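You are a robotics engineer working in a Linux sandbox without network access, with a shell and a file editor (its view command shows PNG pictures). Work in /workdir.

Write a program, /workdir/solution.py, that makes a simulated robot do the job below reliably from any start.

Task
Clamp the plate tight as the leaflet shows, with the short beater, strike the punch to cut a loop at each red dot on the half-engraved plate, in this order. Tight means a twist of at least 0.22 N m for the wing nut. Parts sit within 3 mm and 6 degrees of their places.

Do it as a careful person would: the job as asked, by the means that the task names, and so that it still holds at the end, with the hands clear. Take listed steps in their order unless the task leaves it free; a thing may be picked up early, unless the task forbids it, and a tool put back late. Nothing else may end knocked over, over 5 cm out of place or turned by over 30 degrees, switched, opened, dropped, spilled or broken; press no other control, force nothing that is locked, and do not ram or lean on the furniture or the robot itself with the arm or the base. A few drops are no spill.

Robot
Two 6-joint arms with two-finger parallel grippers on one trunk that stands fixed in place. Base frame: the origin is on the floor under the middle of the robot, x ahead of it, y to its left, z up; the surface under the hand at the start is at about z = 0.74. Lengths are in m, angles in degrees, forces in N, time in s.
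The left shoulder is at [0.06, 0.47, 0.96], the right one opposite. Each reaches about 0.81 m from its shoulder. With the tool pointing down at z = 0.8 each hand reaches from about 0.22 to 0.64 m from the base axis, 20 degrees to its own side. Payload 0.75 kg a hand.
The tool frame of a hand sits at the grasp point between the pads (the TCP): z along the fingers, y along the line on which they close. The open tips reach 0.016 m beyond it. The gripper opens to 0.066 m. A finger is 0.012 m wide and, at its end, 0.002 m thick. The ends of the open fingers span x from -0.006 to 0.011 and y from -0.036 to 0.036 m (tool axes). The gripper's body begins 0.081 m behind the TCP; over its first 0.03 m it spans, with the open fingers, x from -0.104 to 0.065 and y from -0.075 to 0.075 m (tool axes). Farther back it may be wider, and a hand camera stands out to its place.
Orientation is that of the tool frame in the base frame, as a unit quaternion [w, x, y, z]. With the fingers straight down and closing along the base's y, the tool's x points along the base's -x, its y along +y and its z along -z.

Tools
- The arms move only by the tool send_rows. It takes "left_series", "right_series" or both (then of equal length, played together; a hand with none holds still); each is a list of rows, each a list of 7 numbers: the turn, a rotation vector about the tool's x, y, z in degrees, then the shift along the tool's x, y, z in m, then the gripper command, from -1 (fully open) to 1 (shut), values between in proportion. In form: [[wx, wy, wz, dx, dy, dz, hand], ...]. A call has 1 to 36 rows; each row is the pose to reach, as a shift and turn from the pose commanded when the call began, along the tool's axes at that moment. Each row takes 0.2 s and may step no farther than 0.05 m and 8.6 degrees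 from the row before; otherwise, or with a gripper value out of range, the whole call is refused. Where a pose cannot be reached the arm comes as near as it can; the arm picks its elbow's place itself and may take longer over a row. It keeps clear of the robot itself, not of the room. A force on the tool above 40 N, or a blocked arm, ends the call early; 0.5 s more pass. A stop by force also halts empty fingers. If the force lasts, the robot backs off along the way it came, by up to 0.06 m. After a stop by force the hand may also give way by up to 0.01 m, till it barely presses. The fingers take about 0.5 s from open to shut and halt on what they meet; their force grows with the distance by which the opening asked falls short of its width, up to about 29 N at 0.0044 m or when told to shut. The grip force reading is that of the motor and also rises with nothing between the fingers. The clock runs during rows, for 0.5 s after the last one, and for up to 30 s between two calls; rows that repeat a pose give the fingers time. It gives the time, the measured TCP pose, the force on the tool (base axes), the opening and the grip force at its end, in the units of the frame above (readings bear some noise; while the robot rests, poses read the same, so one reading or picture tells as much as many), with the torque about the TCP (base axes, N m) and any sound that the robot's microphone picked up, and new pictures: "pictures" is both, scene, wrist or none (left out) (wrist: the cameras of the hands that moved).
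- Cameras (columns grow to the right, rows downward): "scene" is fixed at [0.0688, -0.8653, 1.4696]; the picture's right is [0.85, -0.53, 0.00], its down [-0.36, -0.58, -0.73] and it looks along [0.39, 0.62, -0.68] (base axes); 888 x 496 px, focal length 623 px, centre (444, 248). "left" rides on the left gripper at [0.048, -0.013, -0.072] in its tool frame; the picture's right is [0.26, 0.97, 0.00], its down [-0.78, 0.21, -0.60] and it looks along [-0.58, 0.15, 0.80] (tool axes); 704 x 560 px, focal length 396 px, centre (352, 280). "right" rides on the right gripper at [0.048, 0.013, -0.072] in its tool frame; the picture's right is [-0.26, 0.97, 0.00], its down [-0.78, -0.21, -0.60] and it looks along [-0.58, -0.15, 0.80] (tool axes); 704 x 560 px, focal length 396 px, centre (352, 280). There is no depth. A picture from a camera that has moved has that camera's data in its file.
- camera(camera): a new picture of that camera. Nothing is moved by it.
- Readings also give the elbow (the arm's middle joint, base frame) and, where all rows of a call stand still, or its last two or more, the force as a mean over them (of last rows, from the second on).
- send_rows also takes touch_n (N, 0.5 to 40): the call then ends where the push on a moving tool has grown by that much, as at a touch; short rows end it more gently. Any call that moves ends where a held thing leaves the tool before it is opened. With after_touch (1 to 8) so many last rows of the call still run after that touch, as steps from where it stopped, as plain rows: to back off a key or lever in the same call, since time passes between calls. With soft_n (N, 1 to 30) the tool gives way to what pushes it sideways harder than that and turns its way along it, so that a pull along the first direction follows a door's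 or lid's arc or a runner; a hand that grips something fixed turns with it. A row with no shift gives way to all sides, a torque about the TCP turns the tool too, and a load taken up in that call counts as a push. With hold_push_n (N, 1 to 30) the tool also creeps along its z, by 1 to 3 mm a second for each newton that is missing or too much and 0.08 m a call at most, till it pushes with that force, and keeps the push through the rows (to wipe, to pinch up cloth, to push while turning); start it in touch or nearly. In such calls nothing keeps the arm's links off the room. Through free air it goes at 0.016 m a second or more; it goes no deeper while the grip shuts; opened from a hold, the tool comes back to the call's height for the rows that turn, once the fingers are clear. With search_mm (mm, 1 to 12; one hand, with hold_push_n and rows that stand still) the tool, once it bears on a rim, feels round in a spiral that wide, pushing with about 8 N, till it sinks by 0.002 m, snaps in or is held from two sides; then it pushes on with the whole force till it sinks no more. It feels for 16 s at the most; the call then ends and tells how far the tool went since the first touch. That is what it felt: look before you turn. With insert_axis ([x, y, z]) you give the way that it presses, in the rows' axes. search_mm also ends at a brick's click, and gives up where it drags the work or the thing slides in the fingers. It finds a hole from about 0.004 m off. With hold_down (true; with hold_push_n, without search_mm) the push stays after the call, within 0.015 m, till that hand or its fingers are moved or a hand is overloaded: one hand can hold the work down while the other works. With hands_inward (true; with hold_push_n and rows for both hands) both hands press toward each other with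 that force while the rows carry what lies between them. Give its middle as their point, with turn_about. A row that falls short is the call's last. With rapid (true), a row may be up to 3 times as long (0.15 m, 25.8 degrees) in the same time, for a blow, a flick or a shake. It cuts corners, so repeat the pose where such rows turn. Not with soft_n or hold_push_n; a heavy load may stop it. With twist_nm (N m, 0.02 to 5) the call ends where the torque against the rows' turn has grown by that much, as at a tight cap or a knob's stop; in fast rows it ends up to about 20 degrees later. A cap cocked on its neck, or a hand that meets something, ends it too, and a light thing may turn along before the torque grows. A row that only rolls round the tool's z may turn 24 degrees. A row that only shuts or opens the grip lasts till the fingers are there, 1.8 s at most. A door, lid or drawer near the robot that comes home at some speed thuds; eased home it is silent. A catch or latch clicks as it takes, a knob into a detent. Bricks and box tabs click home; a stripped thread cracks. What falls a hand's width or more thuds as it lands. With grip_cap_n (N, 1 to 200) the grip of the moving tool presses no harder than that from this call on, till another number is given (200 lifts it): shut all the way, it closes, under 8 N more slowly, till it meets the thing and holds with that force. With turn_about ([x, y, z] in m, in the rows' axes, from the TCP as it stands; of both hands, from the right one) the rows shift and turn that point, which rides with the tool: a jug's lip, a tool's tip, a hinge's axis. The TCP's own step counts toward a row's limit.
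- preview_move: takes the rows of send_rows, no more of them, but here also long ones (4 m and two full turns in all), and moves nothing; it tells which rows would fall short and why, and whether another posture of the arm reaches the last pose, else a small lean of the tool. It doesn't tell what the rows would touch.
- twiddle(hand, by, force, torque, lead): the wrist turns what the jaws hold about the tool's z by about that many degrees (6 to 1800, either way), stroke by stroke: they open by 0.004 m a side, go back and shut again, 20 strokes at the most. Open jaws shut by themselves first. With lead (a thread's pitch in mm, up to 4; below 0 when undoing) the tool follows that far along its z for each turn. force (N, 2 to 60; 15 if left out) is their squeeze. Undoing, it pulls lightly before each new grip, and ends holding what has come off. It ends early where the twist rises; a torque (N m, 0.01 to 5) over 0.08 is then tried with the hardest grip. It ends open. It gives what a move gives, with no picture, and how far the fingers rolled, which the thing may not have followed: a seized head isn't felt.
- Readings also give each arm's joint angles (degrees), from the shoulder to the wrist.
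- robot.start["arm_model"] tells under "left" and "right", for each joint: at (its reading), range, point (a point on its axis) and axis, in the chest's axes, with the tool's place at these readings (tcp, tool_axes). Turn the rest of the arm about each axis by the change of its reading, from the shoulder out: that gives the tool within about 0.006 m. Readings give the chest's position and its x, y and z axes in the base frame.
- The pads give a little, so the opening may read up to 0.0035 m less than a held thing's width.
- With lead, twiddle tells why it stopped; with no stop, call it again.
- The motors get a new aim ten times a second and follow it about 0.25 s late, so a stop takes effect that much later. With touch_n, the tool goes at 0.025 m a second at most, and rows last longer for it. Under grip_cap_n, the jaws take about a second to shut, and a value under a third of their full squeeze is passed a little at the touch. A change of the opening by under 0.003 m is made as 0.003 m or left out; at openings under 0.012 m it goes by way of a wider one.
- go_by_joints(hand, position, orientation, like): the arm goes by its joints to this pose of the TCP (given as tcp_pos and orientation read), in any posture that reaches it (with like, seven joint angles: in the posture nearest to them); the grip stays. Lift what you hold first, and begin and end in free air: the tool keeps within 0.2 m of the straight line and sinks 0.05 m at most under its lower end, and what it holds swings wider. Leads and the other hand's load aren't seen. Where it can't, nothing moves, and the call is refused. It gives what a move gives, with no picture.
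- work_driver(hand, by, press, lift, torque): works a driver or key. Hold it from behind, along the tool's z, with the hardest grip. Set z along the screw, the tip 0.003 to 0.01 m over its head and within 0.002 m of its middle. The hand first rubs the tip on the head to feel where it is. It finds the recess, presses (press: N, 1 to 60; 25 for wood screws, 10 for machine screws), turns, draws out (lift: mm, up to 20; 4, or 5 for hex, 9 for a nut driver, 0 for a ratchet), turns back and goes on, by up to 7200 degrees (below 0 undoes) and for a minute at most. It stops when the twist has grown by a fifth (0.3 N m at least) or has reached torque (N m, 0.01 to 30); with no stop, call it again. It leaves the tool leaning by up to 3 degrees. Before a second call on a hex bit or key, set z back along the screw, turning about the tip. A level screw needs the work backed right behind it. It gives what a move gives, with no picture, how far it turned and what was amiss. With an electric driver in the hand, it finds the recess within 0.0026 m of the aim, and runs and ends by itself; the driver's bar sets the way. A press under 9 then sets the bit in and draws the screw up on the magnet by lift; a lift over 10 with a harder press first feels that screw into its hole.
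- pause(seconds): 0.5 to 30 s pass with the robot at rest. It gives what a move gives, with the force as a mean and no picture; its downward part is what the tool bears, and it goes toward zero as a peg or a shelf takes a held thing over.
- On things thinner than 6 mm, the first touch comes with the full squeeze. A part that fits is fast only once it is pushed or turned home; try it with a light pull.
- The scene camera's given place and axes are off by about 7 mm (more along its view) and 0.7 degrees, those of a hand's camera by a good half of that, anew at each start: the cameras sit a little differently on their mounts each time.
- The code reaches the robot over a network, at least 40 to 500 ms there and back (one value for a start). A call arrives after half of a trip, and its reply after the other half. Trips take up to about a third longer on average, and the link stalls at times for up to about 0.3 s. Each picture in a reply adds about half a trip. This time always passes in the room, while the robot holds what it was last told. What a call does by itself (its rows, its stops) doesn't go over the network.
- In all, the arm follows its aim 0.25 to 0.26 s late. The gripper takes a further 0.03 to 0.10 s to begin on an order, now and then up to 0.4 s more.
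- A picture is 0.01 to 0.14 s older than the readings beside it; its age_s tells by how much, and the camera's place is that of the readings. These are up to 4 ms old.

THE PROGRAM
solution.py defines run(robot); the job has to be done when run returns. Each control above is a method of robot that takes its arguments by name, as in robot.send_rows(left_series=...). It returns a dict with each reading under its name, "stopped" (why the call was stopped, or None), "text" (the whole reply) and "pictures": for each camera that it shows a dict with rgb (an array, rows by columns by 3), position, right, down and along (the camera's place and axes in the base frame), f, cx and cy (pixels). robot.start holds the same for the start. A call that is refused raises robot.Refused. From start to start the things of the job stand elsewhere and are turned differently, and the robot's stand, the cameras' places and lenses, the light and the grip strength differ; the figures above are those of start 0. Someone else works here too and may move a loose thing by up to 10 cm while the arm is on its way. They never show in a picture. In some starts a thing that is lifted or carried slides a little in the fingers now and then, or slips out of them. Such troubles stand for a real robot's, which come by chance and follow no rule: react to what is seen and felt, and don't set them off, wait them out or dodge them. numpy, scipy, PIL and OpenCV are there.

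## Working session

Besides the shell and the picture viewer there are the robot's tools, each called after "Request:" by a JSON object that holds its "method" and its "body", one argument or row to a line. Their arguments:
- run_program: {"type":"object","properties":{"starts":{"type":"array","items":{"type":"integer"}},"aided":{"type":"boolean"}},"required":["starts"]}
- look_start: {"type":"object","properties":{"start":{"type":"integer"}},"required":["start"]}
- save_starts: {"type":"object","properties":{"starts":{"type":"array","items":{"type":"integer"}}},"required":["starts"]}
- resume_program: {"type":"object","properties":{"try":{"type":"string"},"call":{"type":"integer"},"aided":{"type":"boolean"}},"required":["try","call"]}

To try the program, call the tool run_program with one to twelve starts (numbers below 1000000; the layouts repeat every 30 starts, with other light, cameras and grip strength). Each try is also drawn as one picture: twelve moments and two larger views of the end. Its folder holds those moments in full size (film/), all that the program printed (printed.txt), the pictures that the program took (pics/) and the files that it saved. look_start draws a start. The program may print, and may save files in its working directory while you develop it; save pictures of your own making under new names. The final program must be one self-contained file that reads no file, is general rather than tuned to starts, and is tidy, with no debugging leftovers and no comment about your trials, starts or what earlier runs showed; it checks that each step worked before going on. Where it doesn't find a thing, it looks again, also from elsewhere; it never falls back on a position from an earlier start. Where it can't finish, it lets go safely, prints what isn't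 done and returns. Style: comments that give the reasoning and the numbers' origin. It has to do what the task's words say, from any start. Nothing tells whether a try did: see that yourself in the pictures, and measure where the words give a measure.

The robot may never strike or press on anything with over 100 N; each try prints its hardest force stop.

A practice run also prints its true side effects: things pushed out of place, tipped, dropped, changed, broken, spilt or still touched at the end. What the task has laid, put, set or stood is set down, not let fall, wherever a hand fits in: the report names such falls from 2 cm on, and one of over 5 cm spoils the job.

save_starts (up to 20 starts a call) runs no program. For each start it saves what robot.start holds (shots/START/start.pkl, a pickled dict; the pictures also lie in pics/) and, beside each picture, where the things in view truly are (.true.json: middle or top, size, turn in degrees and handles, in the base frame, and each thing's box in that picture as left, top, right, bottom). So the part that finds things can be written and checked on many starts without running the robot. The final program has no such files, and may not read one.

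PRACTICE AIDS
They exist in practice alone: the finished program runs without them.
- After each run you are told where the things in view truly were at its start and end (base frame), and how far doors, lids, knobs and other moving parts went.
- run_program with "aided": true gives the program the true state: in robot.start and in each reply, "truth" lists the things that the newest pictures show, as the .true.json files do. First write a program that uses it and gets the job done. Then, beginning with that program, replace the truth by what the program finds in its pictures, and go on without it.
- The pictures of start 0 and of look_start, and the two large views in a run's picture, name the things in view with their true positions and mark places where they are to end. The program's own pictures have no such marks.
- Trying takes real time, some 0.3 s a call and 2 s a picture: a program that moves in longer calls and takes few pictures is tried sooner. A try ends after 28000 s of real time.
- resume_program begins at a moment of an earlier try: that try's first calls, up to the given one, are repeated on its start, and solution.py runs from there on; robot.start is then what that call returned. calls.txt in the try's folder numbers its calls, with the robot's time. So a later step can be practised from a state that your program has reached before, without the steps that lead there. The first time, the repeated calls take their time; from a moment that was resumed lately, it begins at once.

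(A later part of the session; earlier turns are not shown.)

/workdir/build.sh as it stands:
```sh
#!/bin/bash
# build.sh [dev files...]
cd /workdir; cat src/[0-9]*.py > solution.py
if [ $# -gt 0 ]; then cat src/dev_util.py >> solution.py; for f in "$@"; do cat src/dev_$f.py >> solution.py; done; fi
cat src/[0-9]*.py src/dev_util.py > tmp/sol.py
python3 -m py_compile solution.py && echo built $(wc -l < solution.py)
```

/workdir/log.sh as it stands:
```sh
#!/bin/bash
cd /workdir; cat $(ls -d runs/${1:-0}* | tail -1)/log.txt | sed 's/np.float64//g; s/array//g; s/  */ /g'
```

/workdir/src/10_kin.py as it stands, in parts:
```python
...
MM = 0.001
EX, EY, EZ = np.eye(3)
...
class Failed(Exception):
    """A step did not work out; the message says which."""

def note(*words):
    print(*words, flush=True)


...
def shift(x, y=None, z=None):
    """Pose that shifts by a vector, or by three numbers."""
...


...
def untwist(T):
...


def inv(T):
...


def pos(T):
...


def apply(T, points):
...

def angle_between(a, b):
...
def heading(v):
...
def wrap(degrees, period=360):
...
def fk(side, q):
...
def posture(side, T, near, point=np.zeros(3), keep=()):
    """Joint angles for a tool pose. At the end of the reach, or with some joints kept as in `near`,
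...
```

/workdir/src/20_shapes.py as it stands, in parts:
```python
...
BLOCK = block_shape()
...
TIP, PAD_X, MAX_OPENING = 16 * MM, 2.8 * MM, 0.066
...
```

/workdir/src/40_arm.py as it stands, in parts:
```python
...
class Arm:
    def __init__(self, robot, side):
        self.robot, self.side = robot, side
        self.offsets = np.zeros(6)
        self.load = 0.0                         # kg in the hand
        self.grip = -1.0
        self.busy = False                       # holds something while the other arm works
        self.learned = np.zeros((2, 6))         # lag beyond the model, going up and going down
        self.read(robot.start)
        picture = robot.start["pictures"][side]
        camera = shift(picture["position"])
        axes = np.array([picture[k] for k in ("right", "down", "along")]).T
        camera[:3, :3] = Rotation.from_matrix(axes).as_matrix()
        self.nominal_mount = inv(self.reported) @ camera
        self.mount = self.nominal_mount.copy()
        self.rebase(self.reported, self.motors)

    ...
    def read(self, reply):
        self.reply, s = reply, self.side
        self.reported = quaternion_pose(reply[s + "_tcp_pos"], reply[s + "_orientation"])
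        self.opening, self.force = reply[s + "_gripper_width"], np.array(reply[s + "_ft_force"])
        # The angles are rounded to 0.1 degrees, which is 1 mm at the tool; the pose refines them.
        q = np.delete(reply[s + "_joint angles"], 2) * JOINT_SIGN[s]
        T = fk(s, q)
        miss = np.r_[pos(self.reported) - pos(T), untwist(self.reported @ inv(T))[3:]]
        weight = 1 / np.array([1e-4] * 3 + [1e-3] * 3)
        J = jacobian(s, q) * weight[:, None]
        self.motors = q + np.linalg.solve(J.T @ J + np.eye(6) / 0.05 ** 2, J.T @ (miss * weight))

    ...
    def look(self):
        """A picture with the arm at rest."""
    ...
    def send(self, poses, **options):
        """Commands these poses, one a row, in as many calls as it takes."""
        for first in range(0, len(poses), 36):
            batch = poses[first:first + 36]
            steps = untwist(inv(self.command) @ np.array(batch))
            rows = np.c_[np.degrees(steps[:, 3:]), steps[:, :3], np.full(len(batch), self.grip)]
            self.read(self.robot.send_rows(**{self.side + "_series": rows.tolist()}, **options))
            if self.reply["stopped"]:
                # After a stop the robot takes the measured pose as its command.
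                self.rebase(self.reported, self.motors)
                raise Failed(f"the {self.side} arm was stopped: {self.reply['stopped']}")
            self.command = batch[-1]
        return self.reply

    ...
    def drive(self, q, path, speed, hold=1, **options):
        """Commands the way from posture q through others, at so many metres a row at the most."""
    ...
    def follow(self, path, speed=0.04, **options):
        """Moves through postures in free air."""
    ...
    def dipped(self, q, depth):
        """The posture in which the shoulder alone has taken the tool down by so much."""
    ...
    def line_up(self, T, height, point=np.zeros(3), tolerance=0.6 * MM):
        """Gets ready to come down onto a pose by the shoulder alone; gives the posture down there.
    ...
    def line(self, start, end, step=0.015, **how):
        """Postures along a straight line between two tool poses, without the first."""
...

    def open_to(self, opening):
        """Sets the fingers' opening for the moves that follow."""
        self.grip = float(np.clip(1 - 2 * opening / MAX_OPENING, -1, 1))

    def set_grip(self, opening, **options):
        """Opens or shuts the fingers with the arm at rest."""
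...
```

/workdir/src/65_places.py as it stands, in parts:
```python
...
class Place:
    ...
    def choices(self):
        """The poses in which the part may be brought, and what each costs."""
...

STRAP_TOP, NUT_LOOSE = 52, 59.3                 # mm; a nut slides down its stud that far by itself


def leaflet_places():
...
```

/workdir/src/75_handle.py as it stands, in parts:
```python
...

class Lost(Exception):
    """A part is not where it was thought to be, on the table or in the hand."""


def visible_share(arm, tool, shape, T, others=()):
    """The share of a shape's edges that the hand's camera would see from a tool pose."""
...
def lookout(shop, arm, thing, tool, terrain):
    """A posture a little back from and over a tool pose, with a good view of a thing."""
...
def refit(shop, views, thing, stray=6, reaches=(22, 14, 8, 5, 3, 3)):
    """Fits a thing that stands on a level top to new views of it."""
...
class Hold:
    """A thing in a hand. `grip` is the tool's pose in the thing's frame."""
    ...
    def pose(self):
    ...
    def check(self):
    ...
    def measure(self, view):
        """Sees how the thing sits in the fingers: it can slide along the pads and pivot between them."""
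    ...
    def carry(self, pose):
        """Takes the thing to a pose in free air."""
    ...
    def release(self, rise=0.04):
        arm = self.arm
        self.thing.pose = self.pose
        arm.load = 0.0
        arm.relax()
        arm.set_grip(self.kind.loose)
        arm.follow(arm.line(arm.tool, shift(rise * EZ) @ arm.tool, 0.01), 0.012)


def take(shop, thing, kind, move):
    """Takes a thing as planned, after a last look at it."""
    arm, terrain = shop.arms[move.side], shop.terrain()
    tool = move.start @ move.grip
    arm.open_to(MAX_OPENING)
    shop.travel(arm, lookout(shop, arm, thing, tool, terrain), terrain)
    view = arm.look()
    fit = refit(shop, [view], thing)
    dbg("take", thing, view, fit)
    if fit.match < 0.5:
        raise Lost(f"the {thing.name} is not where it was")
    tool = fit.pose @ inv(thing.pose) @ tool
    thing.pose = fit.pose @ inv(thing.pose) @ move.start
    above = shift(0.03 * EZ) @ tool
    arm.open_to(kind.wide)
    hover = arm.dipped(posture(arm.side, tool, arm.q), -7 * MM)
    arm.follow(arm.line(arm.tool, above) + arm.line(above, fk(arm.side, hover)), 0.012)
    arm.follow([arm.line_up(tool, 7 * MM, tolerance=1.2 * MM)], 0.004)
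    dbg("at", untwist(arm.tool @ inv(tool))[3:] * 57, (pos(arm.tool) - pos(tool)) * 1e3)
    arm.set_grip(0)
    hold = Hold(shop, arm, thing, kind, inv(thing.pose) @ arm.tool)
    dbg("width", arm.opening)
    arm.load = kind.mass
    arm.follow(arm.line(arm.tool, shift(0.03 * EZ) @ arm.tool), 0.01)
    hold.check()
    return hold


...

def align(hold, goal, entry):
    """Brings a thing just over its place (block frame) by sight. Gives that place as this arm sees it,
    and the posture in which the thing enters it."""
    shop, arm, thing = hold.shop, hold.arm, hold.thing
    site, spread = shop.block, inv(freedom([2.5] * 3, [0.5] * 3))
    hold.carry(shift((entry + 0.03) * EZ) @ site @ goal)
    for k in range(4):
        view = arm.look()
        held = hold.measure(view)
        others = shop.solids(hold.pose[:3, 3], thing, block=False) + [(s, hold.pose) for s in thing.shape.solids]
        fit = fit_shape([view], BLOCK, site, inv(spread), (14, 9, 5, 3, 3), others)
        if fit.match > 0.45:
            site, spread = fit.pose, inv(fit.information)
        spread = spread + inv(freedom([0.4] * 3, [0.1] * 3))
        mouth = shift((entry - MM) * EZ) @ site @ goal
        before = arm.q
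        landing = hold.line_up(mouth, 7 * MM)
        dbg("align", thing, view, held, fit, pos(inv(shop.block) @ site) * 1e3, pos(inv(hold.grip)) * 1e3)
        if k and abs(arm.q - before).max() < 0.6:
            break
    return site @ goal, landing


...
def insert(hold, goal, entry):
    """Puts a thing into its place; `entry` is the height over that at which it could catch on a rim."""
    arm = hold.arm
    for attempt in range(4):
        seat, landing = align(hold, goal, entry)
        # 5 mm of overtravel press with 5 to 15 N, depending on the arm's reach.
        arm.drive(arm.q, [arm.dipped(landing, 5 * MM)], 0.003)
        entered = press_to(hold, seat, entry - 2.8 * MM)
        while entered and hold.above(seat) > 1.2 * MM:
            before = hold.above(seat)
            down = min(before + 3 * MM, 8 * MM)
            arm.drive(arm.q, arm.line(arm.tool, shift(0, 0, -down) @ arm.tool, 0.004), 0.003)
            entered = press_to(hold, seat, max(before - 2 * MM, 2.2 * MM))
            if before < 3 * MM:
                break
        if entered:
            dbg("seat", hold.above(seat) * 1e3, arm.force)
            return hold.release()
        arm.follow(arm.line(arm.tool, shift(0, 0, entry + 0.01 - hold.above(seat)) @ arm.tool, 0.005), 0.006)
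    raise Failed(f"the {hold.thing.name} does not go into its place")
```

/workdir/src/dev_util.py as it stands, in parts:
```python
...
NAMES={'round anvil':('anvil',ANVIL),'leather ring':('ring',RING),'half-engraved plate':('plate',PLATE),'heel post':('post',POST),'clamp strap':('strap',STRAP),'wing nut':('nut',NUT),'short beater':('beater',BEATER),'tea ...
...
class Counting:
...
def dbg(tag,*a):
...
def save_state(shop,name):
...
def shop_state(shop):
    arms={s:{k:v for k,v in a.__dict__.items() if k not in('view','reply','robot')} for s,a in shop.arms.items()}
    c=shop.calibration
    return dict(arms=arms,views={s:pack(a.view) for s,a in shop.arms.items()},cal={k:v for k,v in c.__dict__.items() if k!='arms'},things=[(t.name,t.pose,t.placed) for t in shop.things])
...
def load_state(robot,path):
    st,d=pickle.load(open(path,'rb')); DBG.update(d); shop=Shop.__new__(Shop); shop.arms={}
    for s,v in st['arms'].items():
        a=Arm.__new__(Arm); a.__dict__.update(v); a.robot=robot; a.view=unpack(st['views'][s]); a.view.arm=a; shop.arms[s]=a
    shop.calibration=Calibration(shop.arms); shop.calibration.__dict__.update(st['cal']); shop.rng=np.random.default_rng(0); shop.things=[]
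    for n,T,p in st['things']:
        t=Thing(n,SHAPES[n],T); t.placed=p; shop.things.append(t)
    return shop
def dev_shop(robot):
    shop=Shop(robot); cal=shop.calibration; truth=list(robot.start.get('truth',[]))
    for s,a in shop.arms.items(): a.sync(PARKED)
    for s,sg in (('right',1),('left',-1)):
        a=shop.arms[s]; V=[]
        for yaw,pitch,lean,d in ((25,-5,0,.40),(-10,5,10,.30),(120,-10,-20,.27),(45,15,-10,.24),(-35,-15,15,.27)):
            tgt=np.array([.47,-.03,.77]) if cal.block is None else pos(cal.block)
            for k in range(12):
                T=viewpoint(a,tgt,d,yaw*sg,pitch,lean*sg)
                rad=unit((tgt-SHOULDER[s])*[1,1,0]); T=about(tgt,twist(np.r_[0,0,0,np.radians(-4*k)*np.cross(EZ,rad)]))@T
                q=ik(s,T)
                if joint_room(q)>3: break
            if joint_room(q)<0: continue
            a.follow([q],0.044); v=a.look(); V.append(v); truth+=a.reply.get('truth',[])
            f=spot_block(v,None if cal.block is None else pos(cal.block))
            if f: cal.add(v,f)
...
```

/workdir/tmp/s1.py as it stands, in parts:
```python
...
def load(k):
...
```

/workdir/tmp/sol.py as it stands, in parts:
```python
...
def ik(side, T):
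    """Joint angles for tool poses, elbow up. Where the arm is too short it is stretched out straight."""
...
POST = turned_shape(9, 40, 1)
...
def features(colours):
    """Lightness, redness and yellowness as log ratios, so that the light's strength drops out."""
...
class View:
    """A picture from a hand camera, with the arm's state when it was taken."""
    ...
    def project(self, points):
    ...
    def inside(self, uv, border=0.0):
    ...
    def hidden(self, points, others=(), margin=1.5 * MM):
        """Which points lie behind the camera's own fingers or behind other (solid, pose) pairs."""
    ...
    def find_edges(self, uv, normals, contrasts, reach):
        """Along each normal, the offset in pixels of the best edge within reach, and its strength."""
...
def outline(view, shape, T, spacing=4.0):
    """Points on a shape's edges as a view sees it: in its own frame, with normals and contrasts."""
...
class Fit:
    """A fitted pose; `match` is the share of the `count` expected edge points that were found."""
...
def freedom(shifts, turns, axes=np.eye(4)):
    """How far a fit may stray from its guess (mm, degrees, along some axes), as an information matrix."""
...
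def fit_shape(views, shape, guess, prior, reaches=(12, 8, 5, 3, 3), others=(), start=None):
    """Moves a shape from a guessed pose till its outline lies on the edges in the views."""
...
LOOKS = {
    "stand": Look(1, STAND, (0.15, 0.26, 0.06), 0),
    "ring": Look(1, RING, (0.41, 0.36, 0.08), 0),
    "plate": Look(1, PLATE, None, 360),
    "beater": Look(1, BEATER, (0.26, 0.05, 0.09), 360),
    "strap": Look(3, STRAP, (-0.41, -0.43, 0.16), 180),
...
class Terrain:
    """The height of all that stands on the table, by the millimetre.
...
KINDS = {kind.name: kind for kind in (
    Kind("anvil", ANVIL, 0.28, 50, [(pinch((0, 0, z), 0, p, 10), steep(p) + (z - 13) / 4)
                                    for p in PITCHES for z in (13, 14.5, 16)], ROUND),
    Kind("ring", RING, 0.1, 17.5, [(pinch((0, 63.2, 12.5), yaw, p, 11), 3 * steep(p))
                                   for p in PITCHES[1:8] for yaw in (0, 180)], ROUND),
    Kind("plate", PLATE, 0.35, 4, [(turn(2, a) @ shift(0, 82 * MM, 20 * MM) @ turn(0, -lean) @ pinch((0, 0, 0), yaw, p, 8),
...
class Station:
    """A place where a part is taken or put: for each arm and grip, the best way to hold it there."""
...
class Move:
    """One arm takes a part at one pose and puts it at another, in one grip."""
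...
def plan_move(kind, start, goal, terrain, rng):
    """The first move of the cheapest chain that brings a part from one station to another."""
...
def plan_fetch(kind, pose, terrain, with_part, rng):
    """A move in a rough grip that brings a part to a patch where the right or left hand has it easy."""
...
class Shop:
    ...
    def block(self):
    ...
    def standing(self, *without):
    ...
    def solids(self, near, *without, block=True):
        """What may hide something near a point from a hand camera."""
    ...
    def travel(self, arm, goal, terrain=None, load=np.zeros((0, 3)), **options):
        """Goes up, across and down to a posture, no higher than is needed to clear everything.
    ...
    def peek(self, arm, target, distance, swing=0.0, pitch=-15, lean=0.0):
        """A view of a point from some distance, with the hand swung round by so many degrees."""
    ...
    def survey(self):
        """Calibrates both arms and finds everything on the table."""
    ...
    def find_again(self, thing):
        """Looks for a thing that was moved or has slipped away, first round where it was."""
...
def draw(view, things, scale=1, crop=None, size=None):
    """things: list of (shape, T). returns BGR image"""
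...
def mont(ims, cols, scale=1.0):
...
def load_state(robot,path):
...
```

```bash
cd /workdir; python3 - <<'E'
p='src/10_kin.py'; s=open(p).read()
s=s.replace('''def note(*words):''','''class Stopped(Failed):
    """The robot ended a move early."""


class Lost(Failed):
    """A thing is not where it was thought to be, on the table or in the hand."""


def note(*words):''')
open(p,'w').write(s)
p='src/40_arm.py'; s=open(p).read()
s=s.replace('''                raise Failed(f"the {self.side} arm was stopped: {self.reply['stopped']}")''','''                trouble = Lost if "left the tool" in self.reply["stopped"] else Stopped
                raise trouble(self.reply["stopped"])''')
s=s.replace('''        self.opening, self.force = reply[s + "_gripper_width"], np.array(reply[s + "_ft_force"])
''','''        self.opening, self.force = reply[s + "_gripper_width"], np.array(reply[s + "_ft_force"])
        self.twist = self.reported[:3, 2] @ reply[s + "_ft_torque"]     # N m about the fingers' axis
''')
s=s.replace('''    def open_to(self, opening):''','''    def rise(self, height, speed=0.012):
        self.follow(self.line(self.tool, shift(height * EZ) @ self.tool, 0.01), speed)

    def open_to(self, opening):''')
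open(p,'w').write(s)
p='src/75_handle.py'; s=open(p).read()
s=s.replace('''class Lost(Exception):
    """A part is not where it was thought to be, on the table or in the hand."""


''','')
s=s.replace('''        arm.follow(arm.line(arm.tool, shift(rise * EZ) @ arm.tool, 0.01), 0.012)
''','''        arm.hold = None
        arm.rise(rise)
''')
a=s.index('def take(shop'); b=s.index('def align(')
s=s[:a]+'''def take(shop, thing, move):
    """Takes a thing as planned, after a last look at it. If that upsets the plan, it gives None."""
    arm, kind, terrain = shop.arms[move.side], move.kind, shop.terrain()
    tool = move.start @ move.grip
    arm.open_to(MAX_OPENING)
    shop.travel(arm, lookout(shop, arm, thing, tool, terrain), terrain)
    view = arm.look()
    fit = refit(shop, [view], thing)
    dbg("take", thing, view, fit)
    if fit.match < 0.5:
        raise Lost(f"the {thing.name} is not where it was")
    change = fit.pose @ inv(thing.pose)
    thing.pose = change @ move.start
    if np.linalg.norm(pos(change @ tool) - pos(tool)) > 7 * MM or abs(heading(change[:3, 0])) > 8:
        return None
    tool = change @ tool
    above = shift(0.03 * EZ) @ tool
    arm.open_to(kind.wide)
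    hover = arm.dipped(posture(arm.side, tool, arm.q), -7 * MM)
    arm.follow(arm.line(arm.tool, above) + arm.line(above, fk(arm.side, hover)), 0.012)
    arm.follow([arm.line_up(tool, 7 * MM, tolerance=1.2 * MM)], 0.004)
    dbg("at", untwist(arm.tool @ inv(tool))[3:] * 57, (pos(arm.tool) - pos(tool)) * 1e3)
    arm.set_grip(0)
    arm.hold = Hold(shop, arm, thing, kind, inv(thing.pose) @ arm.tool)
    dbg("width", arm.opening)
    arm.hold.check()
    arm.load = kind.mass
    arm.rise(0.03, 0.01)
    arm.hold.check()
    return arm.hold


def set_down(hold, move):
    """Puts a thing on the table."""
    arm, thing = hold.arm, hold.thing
    hold.carry(shift(0.02 * EZ) @ move.end)
    if hold.kind.exact:
        view = arm.look()
        fit = hold.measure(view)
        dbg("held", hold.thing, view, fit)
    arm.drive(arm.q, [arm.dipped(hold.line_up(move.end, 8 * MM, 3 * MM), 2.5 * MM)], 0.003)
    dbg("down", hold.above(move.end) * 1e3)
    hold.release()
    thing.pose = shift((pos(thing.pose) - pos(move.end)) * [1, 1, 0]) @ move.settle @ move.end
    if not hold.kind.exact:
        hold.shop.find_again(thing)


'''+s[b:]
s=s.replace('''arm.drive(arm.q, [arm.dipped(landing, 5 * MM)], 0.003)''','''arm.drive(arm.q, [arm.dipped(landing, min(5 * MM, entry))], 0.003)''')
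s=s.replace('''        arm.follow(arm.line(arm.tool, shift(0, 0, entry + 0.01 - hold.above(seat)) @ arm.tool, 0.005), 0.006)
''','''        arm.rise(entry + 0.01 - hold.above(seat), 0.006)
''')
s+='''

def inspect(shop, arm, thing):
    """Sees how a thing sits on the block, by fitting both to the same view; gives its pose there."""
    arm.open_to(MAX_OPENING)
    for swing in (None, 0, 50, -50):
        for view in [arm.look()] if swing is None else shop.peek(arm, thing.middle, 0.2, swing, 0):
            site = fit_shape([view], BLOCK, shop.block, freedom([2] * 3, [0.4] * 3), (12, 8, 5, 3, 3),
                             shop.solids(thing.middle, block=False))
            site = site.pose if site.match > 0.4 else shop.block
            spin = 5 if LOOKS[thing.name].period else 0.01
            fit = fit_shape([view], thing.shape, site @ inv(shop.block) @ thing.pose,
                            freedom([3] * 3, [3, 3, spin]), (16, 10, 6, 4, 3, 3), shop.solids(thing.middle, thing))
            dbg("inspect", thing, view, fit, Fit(site, 0, 0, 0))
            if fit.match > 0.5 and fit.count > 30:
                thing.pose = shop.block @ inv(site) @ fit.pose
                return inv(site) @ fit.pose
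    raise Lost(f"the {thing.name} is not seen on the block")
'''
open(p,'w').write(s)
p='src/40_arm.py'; s=open(p).read()
s=s.replace("        self.load = 0.0                         # kg in the hand\n","        self.hold, self.load = None, 0.0        # what is in the hand, and its mass in kg\n")
open(p,'w').write(s)
p='src/65_places.py'; s=open(p).read()
s=s.replace('''

STRAP_TOP,''','''
    def met_by(self, pose):
        """Whether a part at this pose is in place, by two thirds of the 3 mm and 6 degrees allowed."""
        off = inv(self.pose) @ pose
        period = {"plate": 360, "strap": 180}.get(self.name)
        slanted = min(angle_between(off[:3, 2], [EZ, -EZ]))
        dbg("met", self.name, pos(off) * 1e3, slanted, heading(off[:3, 0]))
        if self.name == "nut":                  # it hangs loosely on its stud as yet
            return np.linalg.norm(pos(off)) < 4 * MM and slanted < 10
        return (np.linalg.norm(pos(off)) < 2.2 * MM and slanted < 4
                and not (period and abs(wrap(heading(off[:3, 0]), period)) > 4))


STRAP_TOP,''')
open(p,'w').write(s)
E
cat > src/78_build.py <<'E'


# ----------------------------------------------------------------------------------------------
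# Putting the clamp together
# ----------------------------------------------------------------------------------------------

def recover(shop, trouble):
    """After a stop or a slip: gets the hands free and clear."""
    note("trouble:", trouble)
    dbg("TROUBLE", trouble)
    for arm in shop.arms.values():
        if arm.hold:
            arm.hold.thing.pose = arm.hold.pose
            arm.hold, arm.load = None, 0.0
            arm.rise(0.03)


def start_station(shop, thing, terrain):
    kind = KINDS[thing.name]
    return Station(kind, thing.pose, terrain, (kind.width, kind.wide))


def fetch(shop, thing):
    """Brings a part that is too far or too cramped for a square grip to an easier spot."""
    move = plan_fetch(KINDS[thing.name], thing.pose, shop.terrain(thing), shop.terrain(), shop.rng)
    if move is None:
        return False
    dbg("fetch", thing, move.side, move.cost, pos(move.start), pos(move.end))
    hold = take(shop, thing, move)
    if hold:
        set_down(hold, move)
    return True


def fetch_early(shop, places):
    """Fetches the parts that the finished clamp would shut off, while the block is still bare."""
    clamp = [(KINDS[place.name].shape, shop.block @ place.pose) for place in places]
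    for thing in [t for t in shop.things if t.name in ("post", "strap", "nut")]:
        for attempt in range(3):
            if start_station(shop, thing, Terrain(shop.standing(thing) + clamp)).least < 3:
                break
            try:
                if not fetch(shop, thing):
                    break
            except (Lost, Stopped) as trouble:
                recover(shop, trouble)
                shop.find_again(thing)


def goal_station(shop, place, thing):
    kind, (poses, slack) = KINDS[place.name], place.choices()
    for aim in (1, 0):                          # parts are put by sight, and may brush a stud if need be
        goal = Station(kind, shop.block @ poses, Terrain(shop.standing(thing), aim), (kind.width, kind.loose), slack)
        if np.isfinite(goal.least):
            return goal
    raise Failed(f"no hand reaches the place of a {place.name}")


def fit_part(shop, place):
    """Brings a part into its place and sees that it sits there."""
    kind = KINDS[place.name]
    spare = [t for t in shop.things if t.name == place.name and not t.placed]
    goal = goal_station(shop, place, spare[0])
    starts = [start_station(shop, t, shop.terrain(t)) for t in spare]
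    thing = spare[np.argmin([min(Move(kind, start, goal).cost, start.least + 10) for start in starts])]
    for attempt in range(14):
        try:
            terrain = shop.terrain(thing)
            start = start_station(shop, thing, terrain)
            move = np.isfinite(start.least) and plan_move(kind, start, goal_station(shop, place, thing), terrain, shop.rng)
            if not move:
                if not fetch(shop, thing):
                    raise Failed(f"no hand can take a {thing.name}")
                continue
            dbg("plan", thing, move.side, move.settle is None, move.cost, move.total, move.searched,
                int(angle_between((move.start @ move.grip)[:3, 2], -EZ)), int(angle_between((move.end @ move.grip)[:3, 2], -EZ)))
            hold = take(shop, thing, move)
            if hold and move.settle is not None:
                set_down(hold, move)
            elif hold:
                end = inv(shop.block) @ move.end
                insert(hold, end, place.entry + place.pose[2, 3] - end[2, 3])
                thing.pose = shift(0, 0, place.pose[2, 3] - end[2, 3]) @ move.end
                if place.met_by(inspect(shop, hold.arm, thing)):
                    place.thing, thing.placed = thing, True
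                    return
        except (Lost, Stopped) as trouble:
            recover(shop, trouble)
            shop.find_again(thing)
    raise Failed(f"a {place.name} does not stay in its place")
E
python3 - <<'E'
p='/workdir/src/dev_util.py'; s=open(p).read()
a=s.index('def dev_shop'); s=s[:a]
a=s.index('HOME_Q='); b=s.index('NAMES='); s=s[:a]+s[b:]
s=s.replace("if k not in('view','reply','robot')}","if k not in('view','reply','robot','hold')}").replace("a.robot=robot; a.view=","a.robot=robot; a.hold=None; a.view=")
s+='''def dev_places(shop):
    places=leaflet_places()
    for p in places:
        for t in shop.things:
            if t.name==p.name and t.placed and np.linalg.norm(pos(shop.block@p.pose)-pos(t.pose))<.02: p.thing=t
    return places
def tru(shop,a,name,near=None):
    out=[]
    for t in a.reply.get('truth',[]):
        if NAMES.get(t['name'],[0])[0]==name and (near is None or np.linalg.norm(t['centre']-near)<.04):
            out.append('%s y%s t%s'%((apply(inv(shop.block),np.array([t['centre']]))[0]*1e3).round(1),t['yaw'],t['tilt']))
    return ' '.join(out)
'''
open(p,'w').write(s)
E
cat > src/dev_a.py <<'E'
def run(robot):
    robot=Counting(robot); shop=Shop(robot); shop.survey(); save_state(shop,'cal')
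    places=leaflet_places(); fetch_early(shop,places)
    for k,p in enumerate(places):
        fit_part(shop,p); save_state(shop,'p%d'%k)
E
./build.sh a
```

```text
built 1940
```

Request:
{"method": "run_program", "body": {
  "starts": [1],
  "aided": true
}}

```text
start 1: the program crashed; ended at 599 s after 262 calls; force stops 0; side effects: none; picture: runs/028_start1/film.png
truly, at the start (base frame, m): round anvil middle [0.417, 0.453, 0.749], turned -31.0 degrees; leather ring middle [0.619, 0.245, 0.749], turned -95.0 degrees; half-engraved plate middle [0.355, 0.283, 0.754], turned -86.0 degrees; heel post middle [0.444, -0.333, 0.76], turned -159.0 degrees; clamp strap middle [0.611, -0.185, 0.746], turned 166.0 degrees; heel post middle [0.489, -0.391, 0.76], turned -163.0 degrees; clamp strap middle [0.596, -0.394, 0.746], turned 93.0 degrees; heel post middle [0.45, -0.209, 0.76], turned 127.0 degrees; clamp strap middle [0.377, -0.21, 0.746], turned 131.0 degrees; wing nut middle [0.305, -0.162, 0.747], turned 159.0 degrees; wing nut middle [0.539, -0.281, 0.747], turned -21.0 degrees; wing nut middle [0.303, -0.249, 0.747], turned -102.0 degrees; short beater middle [0.439, -0.469, 0.762], turned 7.0 degrees
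truly, at the end (base frame, m): half-engraved plate middle [0.454, -0.009, 0.796], turned -95.0 degrees; heel post middle [0.444, -0.333, 0.76], turned -159.0 degrees; clamp strap middle [0.611, -0.185, 0.746], turned 166.0 degrees; heel post middle [0.489, -0.391, 0.76], turned -163.0 degrees; clamp strap middle [0.596, -0.394, 0.746], turned 93.0 degrees; heel post middle [0.45, -0.209, 0.76], turned 127.0 degrees; clamp strap middle [0.377, -0.21, 0.746], turned 131.0 degrees; wing nut middle [0.305, -0.162, 0.747], turned 159.0 degrees; wing nut middle [0.539, -0.281, 0.747], turned -21.0 degrees; wing nut middle [0.303, -0.249, 0.747], turned -102.0 degrees; short beater middle [0.439, -0.469, 0.762], turned 7.0 degrees; teal punch middle [0.649, 0.387, 0.806], turned -91.0 degrees; leaflet middle [0.81, -0.075, 0.873], turned -88.0 degrees
trouble: the post is not where it was
Traceback (most recent call last):
  File "solution.py", line 1822, in fit_part
    hold = take(shop, thing, move)
  File "solution.py", line 1637, in take
    raise Lost(f"the {thing.name} is not where it was")
<run_path>.Lost: the post is not where it was

During handling of the above exception, another exception occurred:

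Traceback (most recent call last):
  File "solution.py", line 1940, in run
    fit_part(shop,p); save_state(shop,'p%d'%k)
    ~~~~~~~~^^^^^^^^
  File "solution.py", line 1834, in fit_part
    shop.find_again(thing)
    ~~~~~~~~~~~~~~~^^^^^^^
  File "solution.py", line 1533, in find_again
    thing.pose = self.find(thing.name, 1, self.peek(arm, near, 0.33), near)[0]
                 ~~~~~~~~~^^^^^^^^^^^^^^^^^^^^^^^^^^^^^^^^^^^^^^^^^^^^^^^^^
  File "solution.py", line 1506, in find
    raise Failed(f"a {name} was not found")
<run_path>.Failed: a post was not found
```

```bash
cd /workdir; cat runs/028_start1/log.txt | sed 's/np.float64//g' | cut -c1-170 | grep -v "line_up\|press\|width\| at "
```

```text
[43 104s] find stand 0 [(0.85)]
[43 104s] find ring 0 [(0.97)]
[43 104s] find plate 0 [(0.89)]
[43 104s] find beater 0 [(0.87)]
[43 104s] find strap 0 [(0.99), (0.96), (0.65)]
[43 104s] find nut 0 [(1.0), (0.89), (0.82)]
[43 104s] find anvil 0 [(0.71)]
[43 104s] find post 0 [(0.74), (0.64), (0.62)]
[43 104s] plan anvil left True 0.4395 0.4395 0 19 20
[45 141s] take anvil m0.67/206 [-1.3 -0.6 -0.1] #1
[55 164s] align anvil m0.93/196 m0.90/186 [-0.17 -0.19  0.39] [ 7.64 -0.02 21.33] #2
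[59 170s] align anvil m0.85/196 m0.96/159 [ 0.03 -0.23  0.35] [ 7.71 -0.02 21.22] #3
[60 171s] align anvil m0.89/196 m0.93/153 [-0.   -0.17  0.39] [ 7.73 -0.02 21.2 ] #4
[62 174s] seat 1.01 [-1.8  1.5  5.4]
[66 180s] inspect anvil m0.93/135 m0.00/0 #5
[66 180s] met anvil [-0.19 -0.2   0.09] 0.1052 -52.5
[66 180s] plan ring left True 0.3129 0.3129 0 0 0
[68 189s] take ring m1.00/140 [-1.2 -0.  -0.3] #6
[76 209s] align ring m1.00/33 m1.00/33 [-0.71 -0.18 -0.2 ] [  2.43 -62.58  24.03] #7
[77 210s] align ring m0.88/33 m1.00/24 [-0.68 -0.34 -0.01] [  2.63 -62.64  23.77] #8
[79 215s] seat 0.3903 [-1.   1.7  3.4]
[83 221s] inspect ring m0.94/62 m0.00/0 #9
[83 221s] met ring [-1.47 -0.29  0.65] 0.9145 52.51
[83 221s] plan plate left True 0.3023 0.3023 0 11 12
[85 228s] take plate m0.80/121 [-0.7 -0.7  0.1] #10
[96 250s] align plate m0.70/40 m1.00/26 [-0.2   0.47 -0.58] [  4.3  -76.28  44.64] #11
[99 254s] align plate m0.56/36 m1.00/22 [-0.3   0.45 -0.71] [  5.95 -76.37  42.18] #12
[106 264s] align plate m0.62/37 m1.00/24 [-0.28  0.26 -0.71] [  6.63 -76.37  41.54] #13
[113 274s] align plate m0.72/39 m1.00/23 [-0.19  0.4  -0.62] [  5.11 -76.35  43.52] #14
[123 296s] align plate m0.69/39 m1.00/25 [-0.2   0.26 -0.41] [  4.78 -76.26  43.98] #15
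[127 302s] align plate m0.74/39 m1.00/22 [-0.17  0.26 -0.61] [  4.43 -76.28  44.4 ] #16
[140 329s] align plate m0.71/38 m1.00/25 [-0.2   0.47 -0.47] [  4.25 -76.41  44.43] #17
[145 336s] align plate m0.56/36 m1.00/24 [-0.24  0.41 -0.71] [  5.72 -76.47  42.16] #18
[149 342s] align plate m0.72/39 m1.00/23 [-0.2   0.53 -0.58] [  4.46 -76.34  44.54] #19
[155 350s] align plate m0.59/37 m1.00/24 [-0.26  0.49 -0.63] [  5.88 -76.39  42.05] #20
[169 378s] align plate m0.72/39 m1.00/26 [-0.13  0.22 -0.46] [  4.78 -76.33  43.2 ] #21
[174 385s] align plate m0.75/40 m1.00/23 [-0.15  0.36 -0.42] [  4.22 -76.34  43.89] #22
[183 398s] align plate m0.80/40 m1.00/23 [-0.12  0.25 -0.54] [  3.79 -76.33  44.61] #23
[189 407s] align plate m0.70/40 m1.00/24 [ 0.01  0.48 -0.43] [  3.51 -76.35  44.63] #24
[191 410s] seat 1.898 [ 8.  -4.4 13.9]
[195 417s] inspect plate m0.86/123 m0.00/0 #25
[195 417s] met plate [-0.63  0.86  0.68] 0.5806 0.001283
[195 417s] plan post right True 3.713 3.713 0 44 44
[198 432s] take post m0.45/141 [-1.9 -1.3  1. ] #26
[198 432s] TROUBLE the post is not where it was
[200 439s] find post 0 [(0.54)]
[204 448s] find post 1 [(0.57)]
[208 460s] find post 2 [(0.55)]
[212 470s] find post 3 [(0.55)]
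[236 528s] find post 4 [(0.55)]
[238 541s] find post 5 [(0.59)]
```

```bash
cd /workdir; cat runs/028_start1/log.txt | sed 's/np.float64//g' | cut -c1-150 | sed -n '/take plate/,/met plate/p' | grep -v "align" | head -60; cat tmp/m.py; python3 tmp/m.py 028 2 0.8 11 13 25 26
```

```text
[85 228s] take plate m0.80/121 [-0.7 -0.7  0.1] #10
[87 231s] line_up 1 0.9077
[88 233s] at [ 0.23  0.29 -0.8 ] [-0.96  0.1   0.44]
[89 234s] width 0.0038
[96 250s] line_up 3 0.897
[99 254s] line_up 1 0.2338
[106 264s] line_up 5 1.012
[113 274s] line_up 5 0.4019
[114 276s] press 3.622 3.2 [ 1.6 -0.1  7.2] [ 1.02 -0.9 ]
[115 279s] press 3.426 3.2 [ 9.3 -5.5 12.8] [-0.48  0.02]
[116 282s] press 3.711 3.2 [-4.4  4.6  6.1] [-0.46 -0.38]
[117 285s] press 3.996 3.2 [-1.9  1.7  7.5] [ 0.04 -2.32]
[123 296s] line_up 1 0.6232
[127 302s] line_up 2 0.3634
[128 304s] press 2.805 3.2 [-9.7  7.3  1.9] [1.43 0.06]
[129 305s] press 2.535 2.2 [1.9 0.8 9.7] [ 2.29 -0.85]
[130 308s] press 3.003 2.2 [-4.6  5.2  7.9] [ 3.   -1.81]
[131 311s] press 2.843 2.2 [-0.4  1.2  8. ] [ 3.49 -2.08]
[132 314s] press 2.987 2.2 [ 4.7 -2.7 10.9] [ 3.64 -2.32]
[140 329s] line_up 3 0.6984
[145 336s] line_up 3 0.879
[149 342s] line_up 2 0.3998
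[155 350s] line_up 4 0.9324
[156 352s] press 6.504 3.2 [-6.5  4.7  5.5] [1.29 0.29]
[157 355s] press 6.191 3.2 [-5.5  4.8  4.7] [ 1.12 -0.2 ]
[158 358s] press 6.214 3.2 [ 8.1 -5.   9.5] [ 1.3  -1.48]
[159 361s] press 6.253 3.2 [ 3.1 -2.   7.2] [ 0.78 -1.56]
[169 378s] line_up 5 0.9861
[174 385s] line_up 3 0.586
[183 398s] line_up 7 0.9912
[189 407s] line_up 4 0.9751
[190 409s] press 2.045 3.2 [-6.9  5.   3.4] [-1.51  0.72]
[191 410s] press 1.898 2.2 [ 8.  -4.4 13.9] [-1.13  0.31]
[191 410s] seat 1.898 [ 8.  -4.4 13.9]
[195 417s] inspect plate m0.86/123 m0.00/0 #25
[195 417s] met plate [-0.63  0.86  0.68] 0.5806 0.001283
import sys,cv2,glob,numpy as np
# m.py run cols scale names...
r=glob.glob('/workdir/runs/%03d_*'%int(sys.argv[1].split(':')[0])+(sys.argv[1].split(':')[1] if ':' in sys.argv[1] else ''))[0]; cols=int(sys.argv[2]); sc=float(sys.argv[3])
ims=[cv2.imread(r+'/d%03d.jpg'%int(n) if n.isdigit() else r+'/'+n) for n in sys.argv[4:]]
ims=[cv2.resize(i,None,fx=sc,fy=sc,interpolation=cv2.INTER_AREA) for i in ims]
h=max(i.shape[0] for i in ims); w=max(i.shape[1] for i in ims); M=np.zeros(((len(ims)+cols-1)//cols*h,cols*w,3),np.uint8)
for k,i in enumerate(ims): M[k//cols*h:k//cols*h+i.shape[0],k%cols*w:k%cols*w+i.shape[1]]=i
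cv2.imwrite('/workdir/tmp/a.png',M)
```

View /workdir/tmp/a.png

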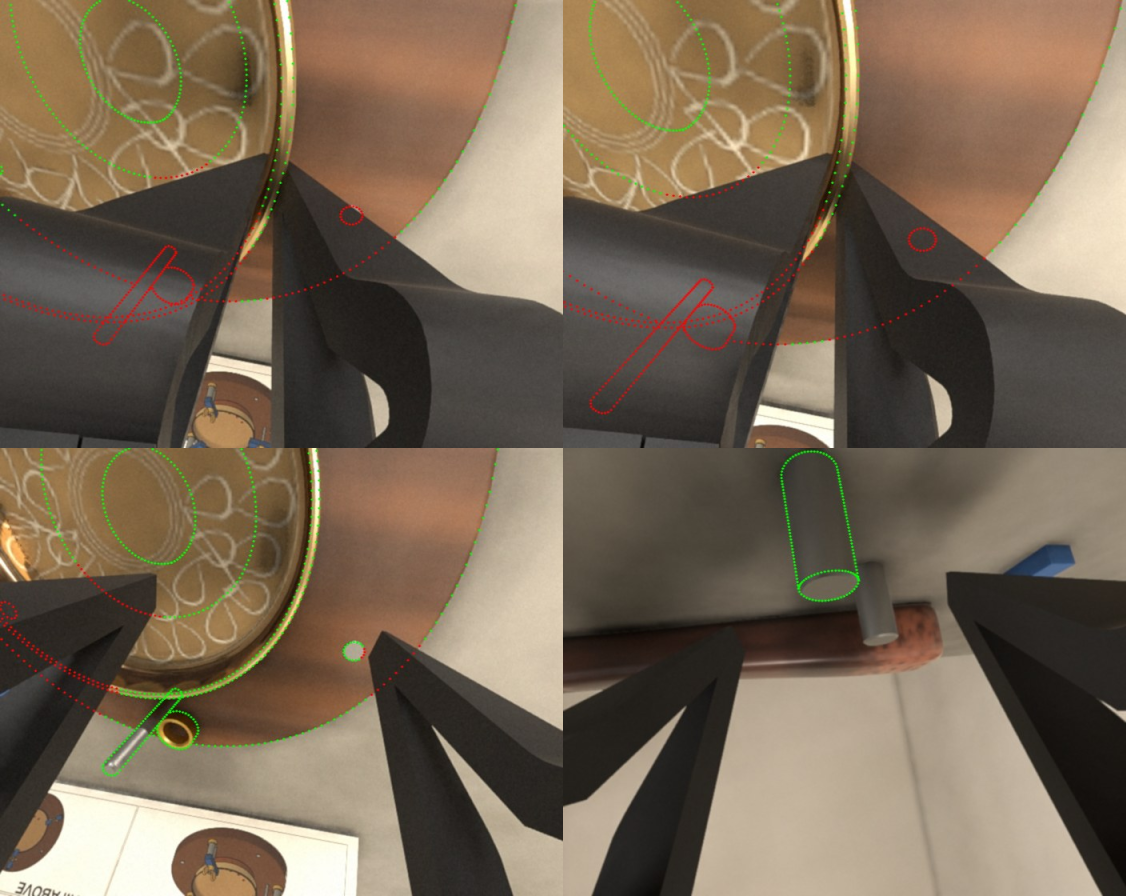

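```bash
cd /workdir/tmp; cat s4.py; echo ------; cat s1.py | head -40; ls ../runs/028_start1/pics | head -5; ls ../runs/028_start1/pics | wc -l; cat ../runs/028_start1/pics/$(ls ../runs/028_start1/pics | grep json | tail -1) | head -c 600
```

```text
from s3 import *
for k in map(int,sys.argv[1:]):
    D,V=load(k); B=D['block']; setcol(V,B); P=L[k]['parts']; line=[]; t0=time.time()
    known=[(BLOCK,B)]+[(LEAFLET,T) for n,T in P if n=='leaflet']
    for name,look in LOOKS.items():
        tr=[T for n,T in P if n==name]; out=[]
        W=[v for v in V if name not in('anvil','post') or (v.arm.side=='left')==(name=='anvil')]
        R=search(W,name,known,len(tr))
        for f in R:
            m=lambda T:apply(T,look.shape.middle[None])[0]
            U=min(tr,key=lambda U:np.linalg.norm(m(U)-m(f.pose))); d=np.linalg.norm(m(U)-m(f.pose))*1e3
            a=wrap(heading(f.pose[:3,0])-heading(U[:3,0]),look.period) if look.period else 0
            out.append('%d'%(f.match*100)+('X' if d>12 else 'A' if abs(a)>6 or abs(f.pose[2,2]-U[2,2])>.3 else ''))
        known+=[(look.shape,f.pose) for f in R[:len(tr)]]
        if name=='stand': known+=[(PUNCH,T) for n,T in P if n=='punch']
        line.append(name[:3]+' '+' '.join(out[:len(tr)])+('('+out[-1]+')' if len(out)>len(tr) else ''))
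    print(k,' | '.join(line),'%.0fs'%(time.time()-t0),flush=True)
------
from sol import *
import glob,sys
def load(k):
    D=pickle.load(open(glob.glob('runs/01[345]_start%d/survey.pkl'%(k+60))[0],'rb'))
    return D,[unpack(d,D['cal']) for d in D['views']]
if __name__=='__main__':
    D,V=load(int(sys.argv[1])); print(len(V),[v.arm.side[0] for v in V])
    cv2.imwrite('a.png',mont([draw(v,[]) for v in V[5:11]+V[-4:]+[V[0],V[11]]],4,.55))
000_left.json
000_left.png
000_right.json
000_right.png
000_scene.json
158
{"position": [0.3812, -0.1944, 1.0835], "right": [-0.4377, 0.896, -0.0743], "down": [0.8341, 0.4356, 0.3384], "along": [0.3356, 0.0862, -0.9381], "f": 395.8, "cx": 352.0, "cy": 280.0, "age_s": 0.015}
```

```bash
cd /workdir/tmp; cat > rv.py <<'E'
from sol import *
import glob,json,sys,os
def run_dir(r): 
    r=str(r); return glob.glob('/workdir/runs/%03d_start'%int(r.split(':')[0])+(r.split(':')[1] if ':' in r else '*'))[0]
def state(r,name): return load_state(None,run_dir(r)+'/state_%s.pkl'%name)
def pics(r): return sorted(f[:-5] for f in glob.glob(run_dir(r)+'/pics/*.json') if 'scene' not in f and 'true' not in f)
def pic_view(shop,f,opening=.066):
    j=json.load(open(f+'.json')); side=f.split('_')[-1]; a=shop.arms[side]
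    C=shift(j['position']); C[:3,:3]=Rotation.from_matrix(np.array([j[k] for k in('right','down','along')]).T).as_matrix()
    a.motors=ik(side,C@inv(a.nominal_mount)); a.opening=opening; j['rgb']=cv2.imread(f+'.png')[:,:,::-1]
    return View(a,j)
E
cat > e1.py <<'E'
from rv import *
shop=state(28,'p2'); F=pics(28); print(len(F),[os.path.basename(f) for f in F[44:52]])
posts=[t for t in shop.things if t.name=='post']
for t in posts: print(pos(t.pose))
for f in F[46:56]:
    v=pic_view(shop,f,0 if f!=F[47] else .066)
    g=v.image[...,1]; noise=np.median(abs(features(v.image)[...,0]-cv2.GaussianBlur(features(v.image)[...,0],(0,0),2)))*1.48
    o=[]
    for t in posts:
        fit=fit_shape([v],POST,t.pose,freedom([6,6,1.5],[.5,.5,.01]),(22,14,8,5,3,3))
        P,n,c=outline(v,POST,fit.pose); uv=v.project(apply(fit.pose,P)); s=v.inside(uv,4)&~v.hidden(apply(fit.pose,P))
        if s.sum()<10: continue
        off,st=v.find_edges(uv[s],n[s],c[s],3); off2,st2=v.find_edges(uv[s]+[45,30],n[s],c[s],3)
        o.append('m%.2f/%d st%s near%.2f | bg %s'%(fit.match,fit.count,np.percentile(st,[10,30,50,80]),(abs(off)<1.2).mean(),np.percentile(st2,[50,90])))
    print(os.path.basename(f),'%.4f'%noise,*o,sep='  ')
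E
python3 e1.py
```

```text
78 ['209_left', '218_left', '230_left', '234_right', '236_right', '238_right', '240_right', '243_right']
[ 0.5  -0.39  0.74]
[ 0.45 -0.33  0.74]
[ 0.46 -0.21  0.74]
230_left  0.0162
234_right  0.0061  m0.84/85 st[0.09 0.18 0.37 0.65] near0.91 | bg [0.09 0.21]  m0.45/142 st[0.05 0.08 0.12 0.27] near0.68 | bg [0.03 0.08]
236_right  0.0074  m0.65/31 st[0.09 0.19 0.22 0.49] near0.81 | bg [0.15 0.56]  m0.58/24 st[0.2  0.23 0.28 0.53] near0.58 | bg [0.01 0.02]  m0.51/35 st[0.19 0.36 0.66 0.8 ] near0.51 | bg [0.07 0.5 ]
238_right  0.0076  m0.80/50 st[0.09 0.15 0.24 0.39] near0.92 | bg [0.02 0.04]  m0.60/62 st[0.2  0.29 0.47 0.56] near0.61 | bg [0.02 0.95]
240_right  0.0083  m0.67/36 st[0.08 0.16 0.26 0.5 ] near0.78 | bg [0.02 0.05]  m0.43/23 st[0.27 0.33 0.37 0.62] near0.43 | bg [0.02 0.02]
243_right  0.0061  m0.53/59 st[0.06 0.11 0.21 0.33] near0.80 | bg [0.02 0.16]
245_right  0.0066  m0.54/26 st[0.25 0.27 0.33 0.48] near0.54 | bg [0.01 0.02]
247_right  0.0076  m0.69/36 st[0.09 0.19 0.26 0.37] near0.89 | bg [0.03 0.63]  m0.56/61 st[0.08 0.23 0.28 0.44] near0.61 | bg [0.02 0.7 ]  m0.64/72 st[0.16 0.23 0.38 0.71] near0.69 | bg [0.06 0.62]
249_right  0.0076  m0.68/31 st[0.08 0.19 0.25 0.48] near0.81 | bg [0.18 0.53]  m0.54/24 st[0.21 0.24 0.27 0.53] near0.54 | bg [0.01 0.02]  m0.60/35 st[0.17 0.32 0.63 0.77] near0.60 | bg [0.07 0.48]
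251_right  0.0075  m0.65/54 st[0.1  0.15 0.21 0.42] near0.72 | bg [0.02 0.06]  m0.48/58 st[0.15 0.3  0.45 0.59] near0.50 | bg [0.02 0.24]
```

```bash
cd /workdir/tmp; cat > e1.py <<'E'
from rv import *
shop=state(28,'p2'); F=pics(28)
posts=[t for t in shop.things if t.name=='post']
for t in posts: print(pos(t.pose)*1e3)
print(pos(shop.block)*1e3)
ims=[]
for f in F[47:54]:
    v=pic_view(shop,f,0 if f!=F[47] else .066)
    for t in posts:
        fit=fit_shape([v],POST,t.pose,freedom([6,6,1.5],[.5,.5,.01]),(22,14,8,5,3,3))
        if fit.count<10: continue
        a=draw(v,[(POST,fit.pose)],crop=(t.middle,.035),size=190); b=draw(v,[],crop=(t.middle,.035),size=190)
        cv2.putText(a,'%.2f'%fit.match,(3,15),0,.5,(0,255,255)); ims.append(np.vstack([a,b]))
cv2.imwrite('a.png',mont(ims[:12],6))
E
python3 e1.py
```

```text
[ 496.68 -387.77  740.05]
[ 453.31 -328.72  740.49]
[ 455.17 -206.39  739.81]
[458.42  -6.77 770.26]
```

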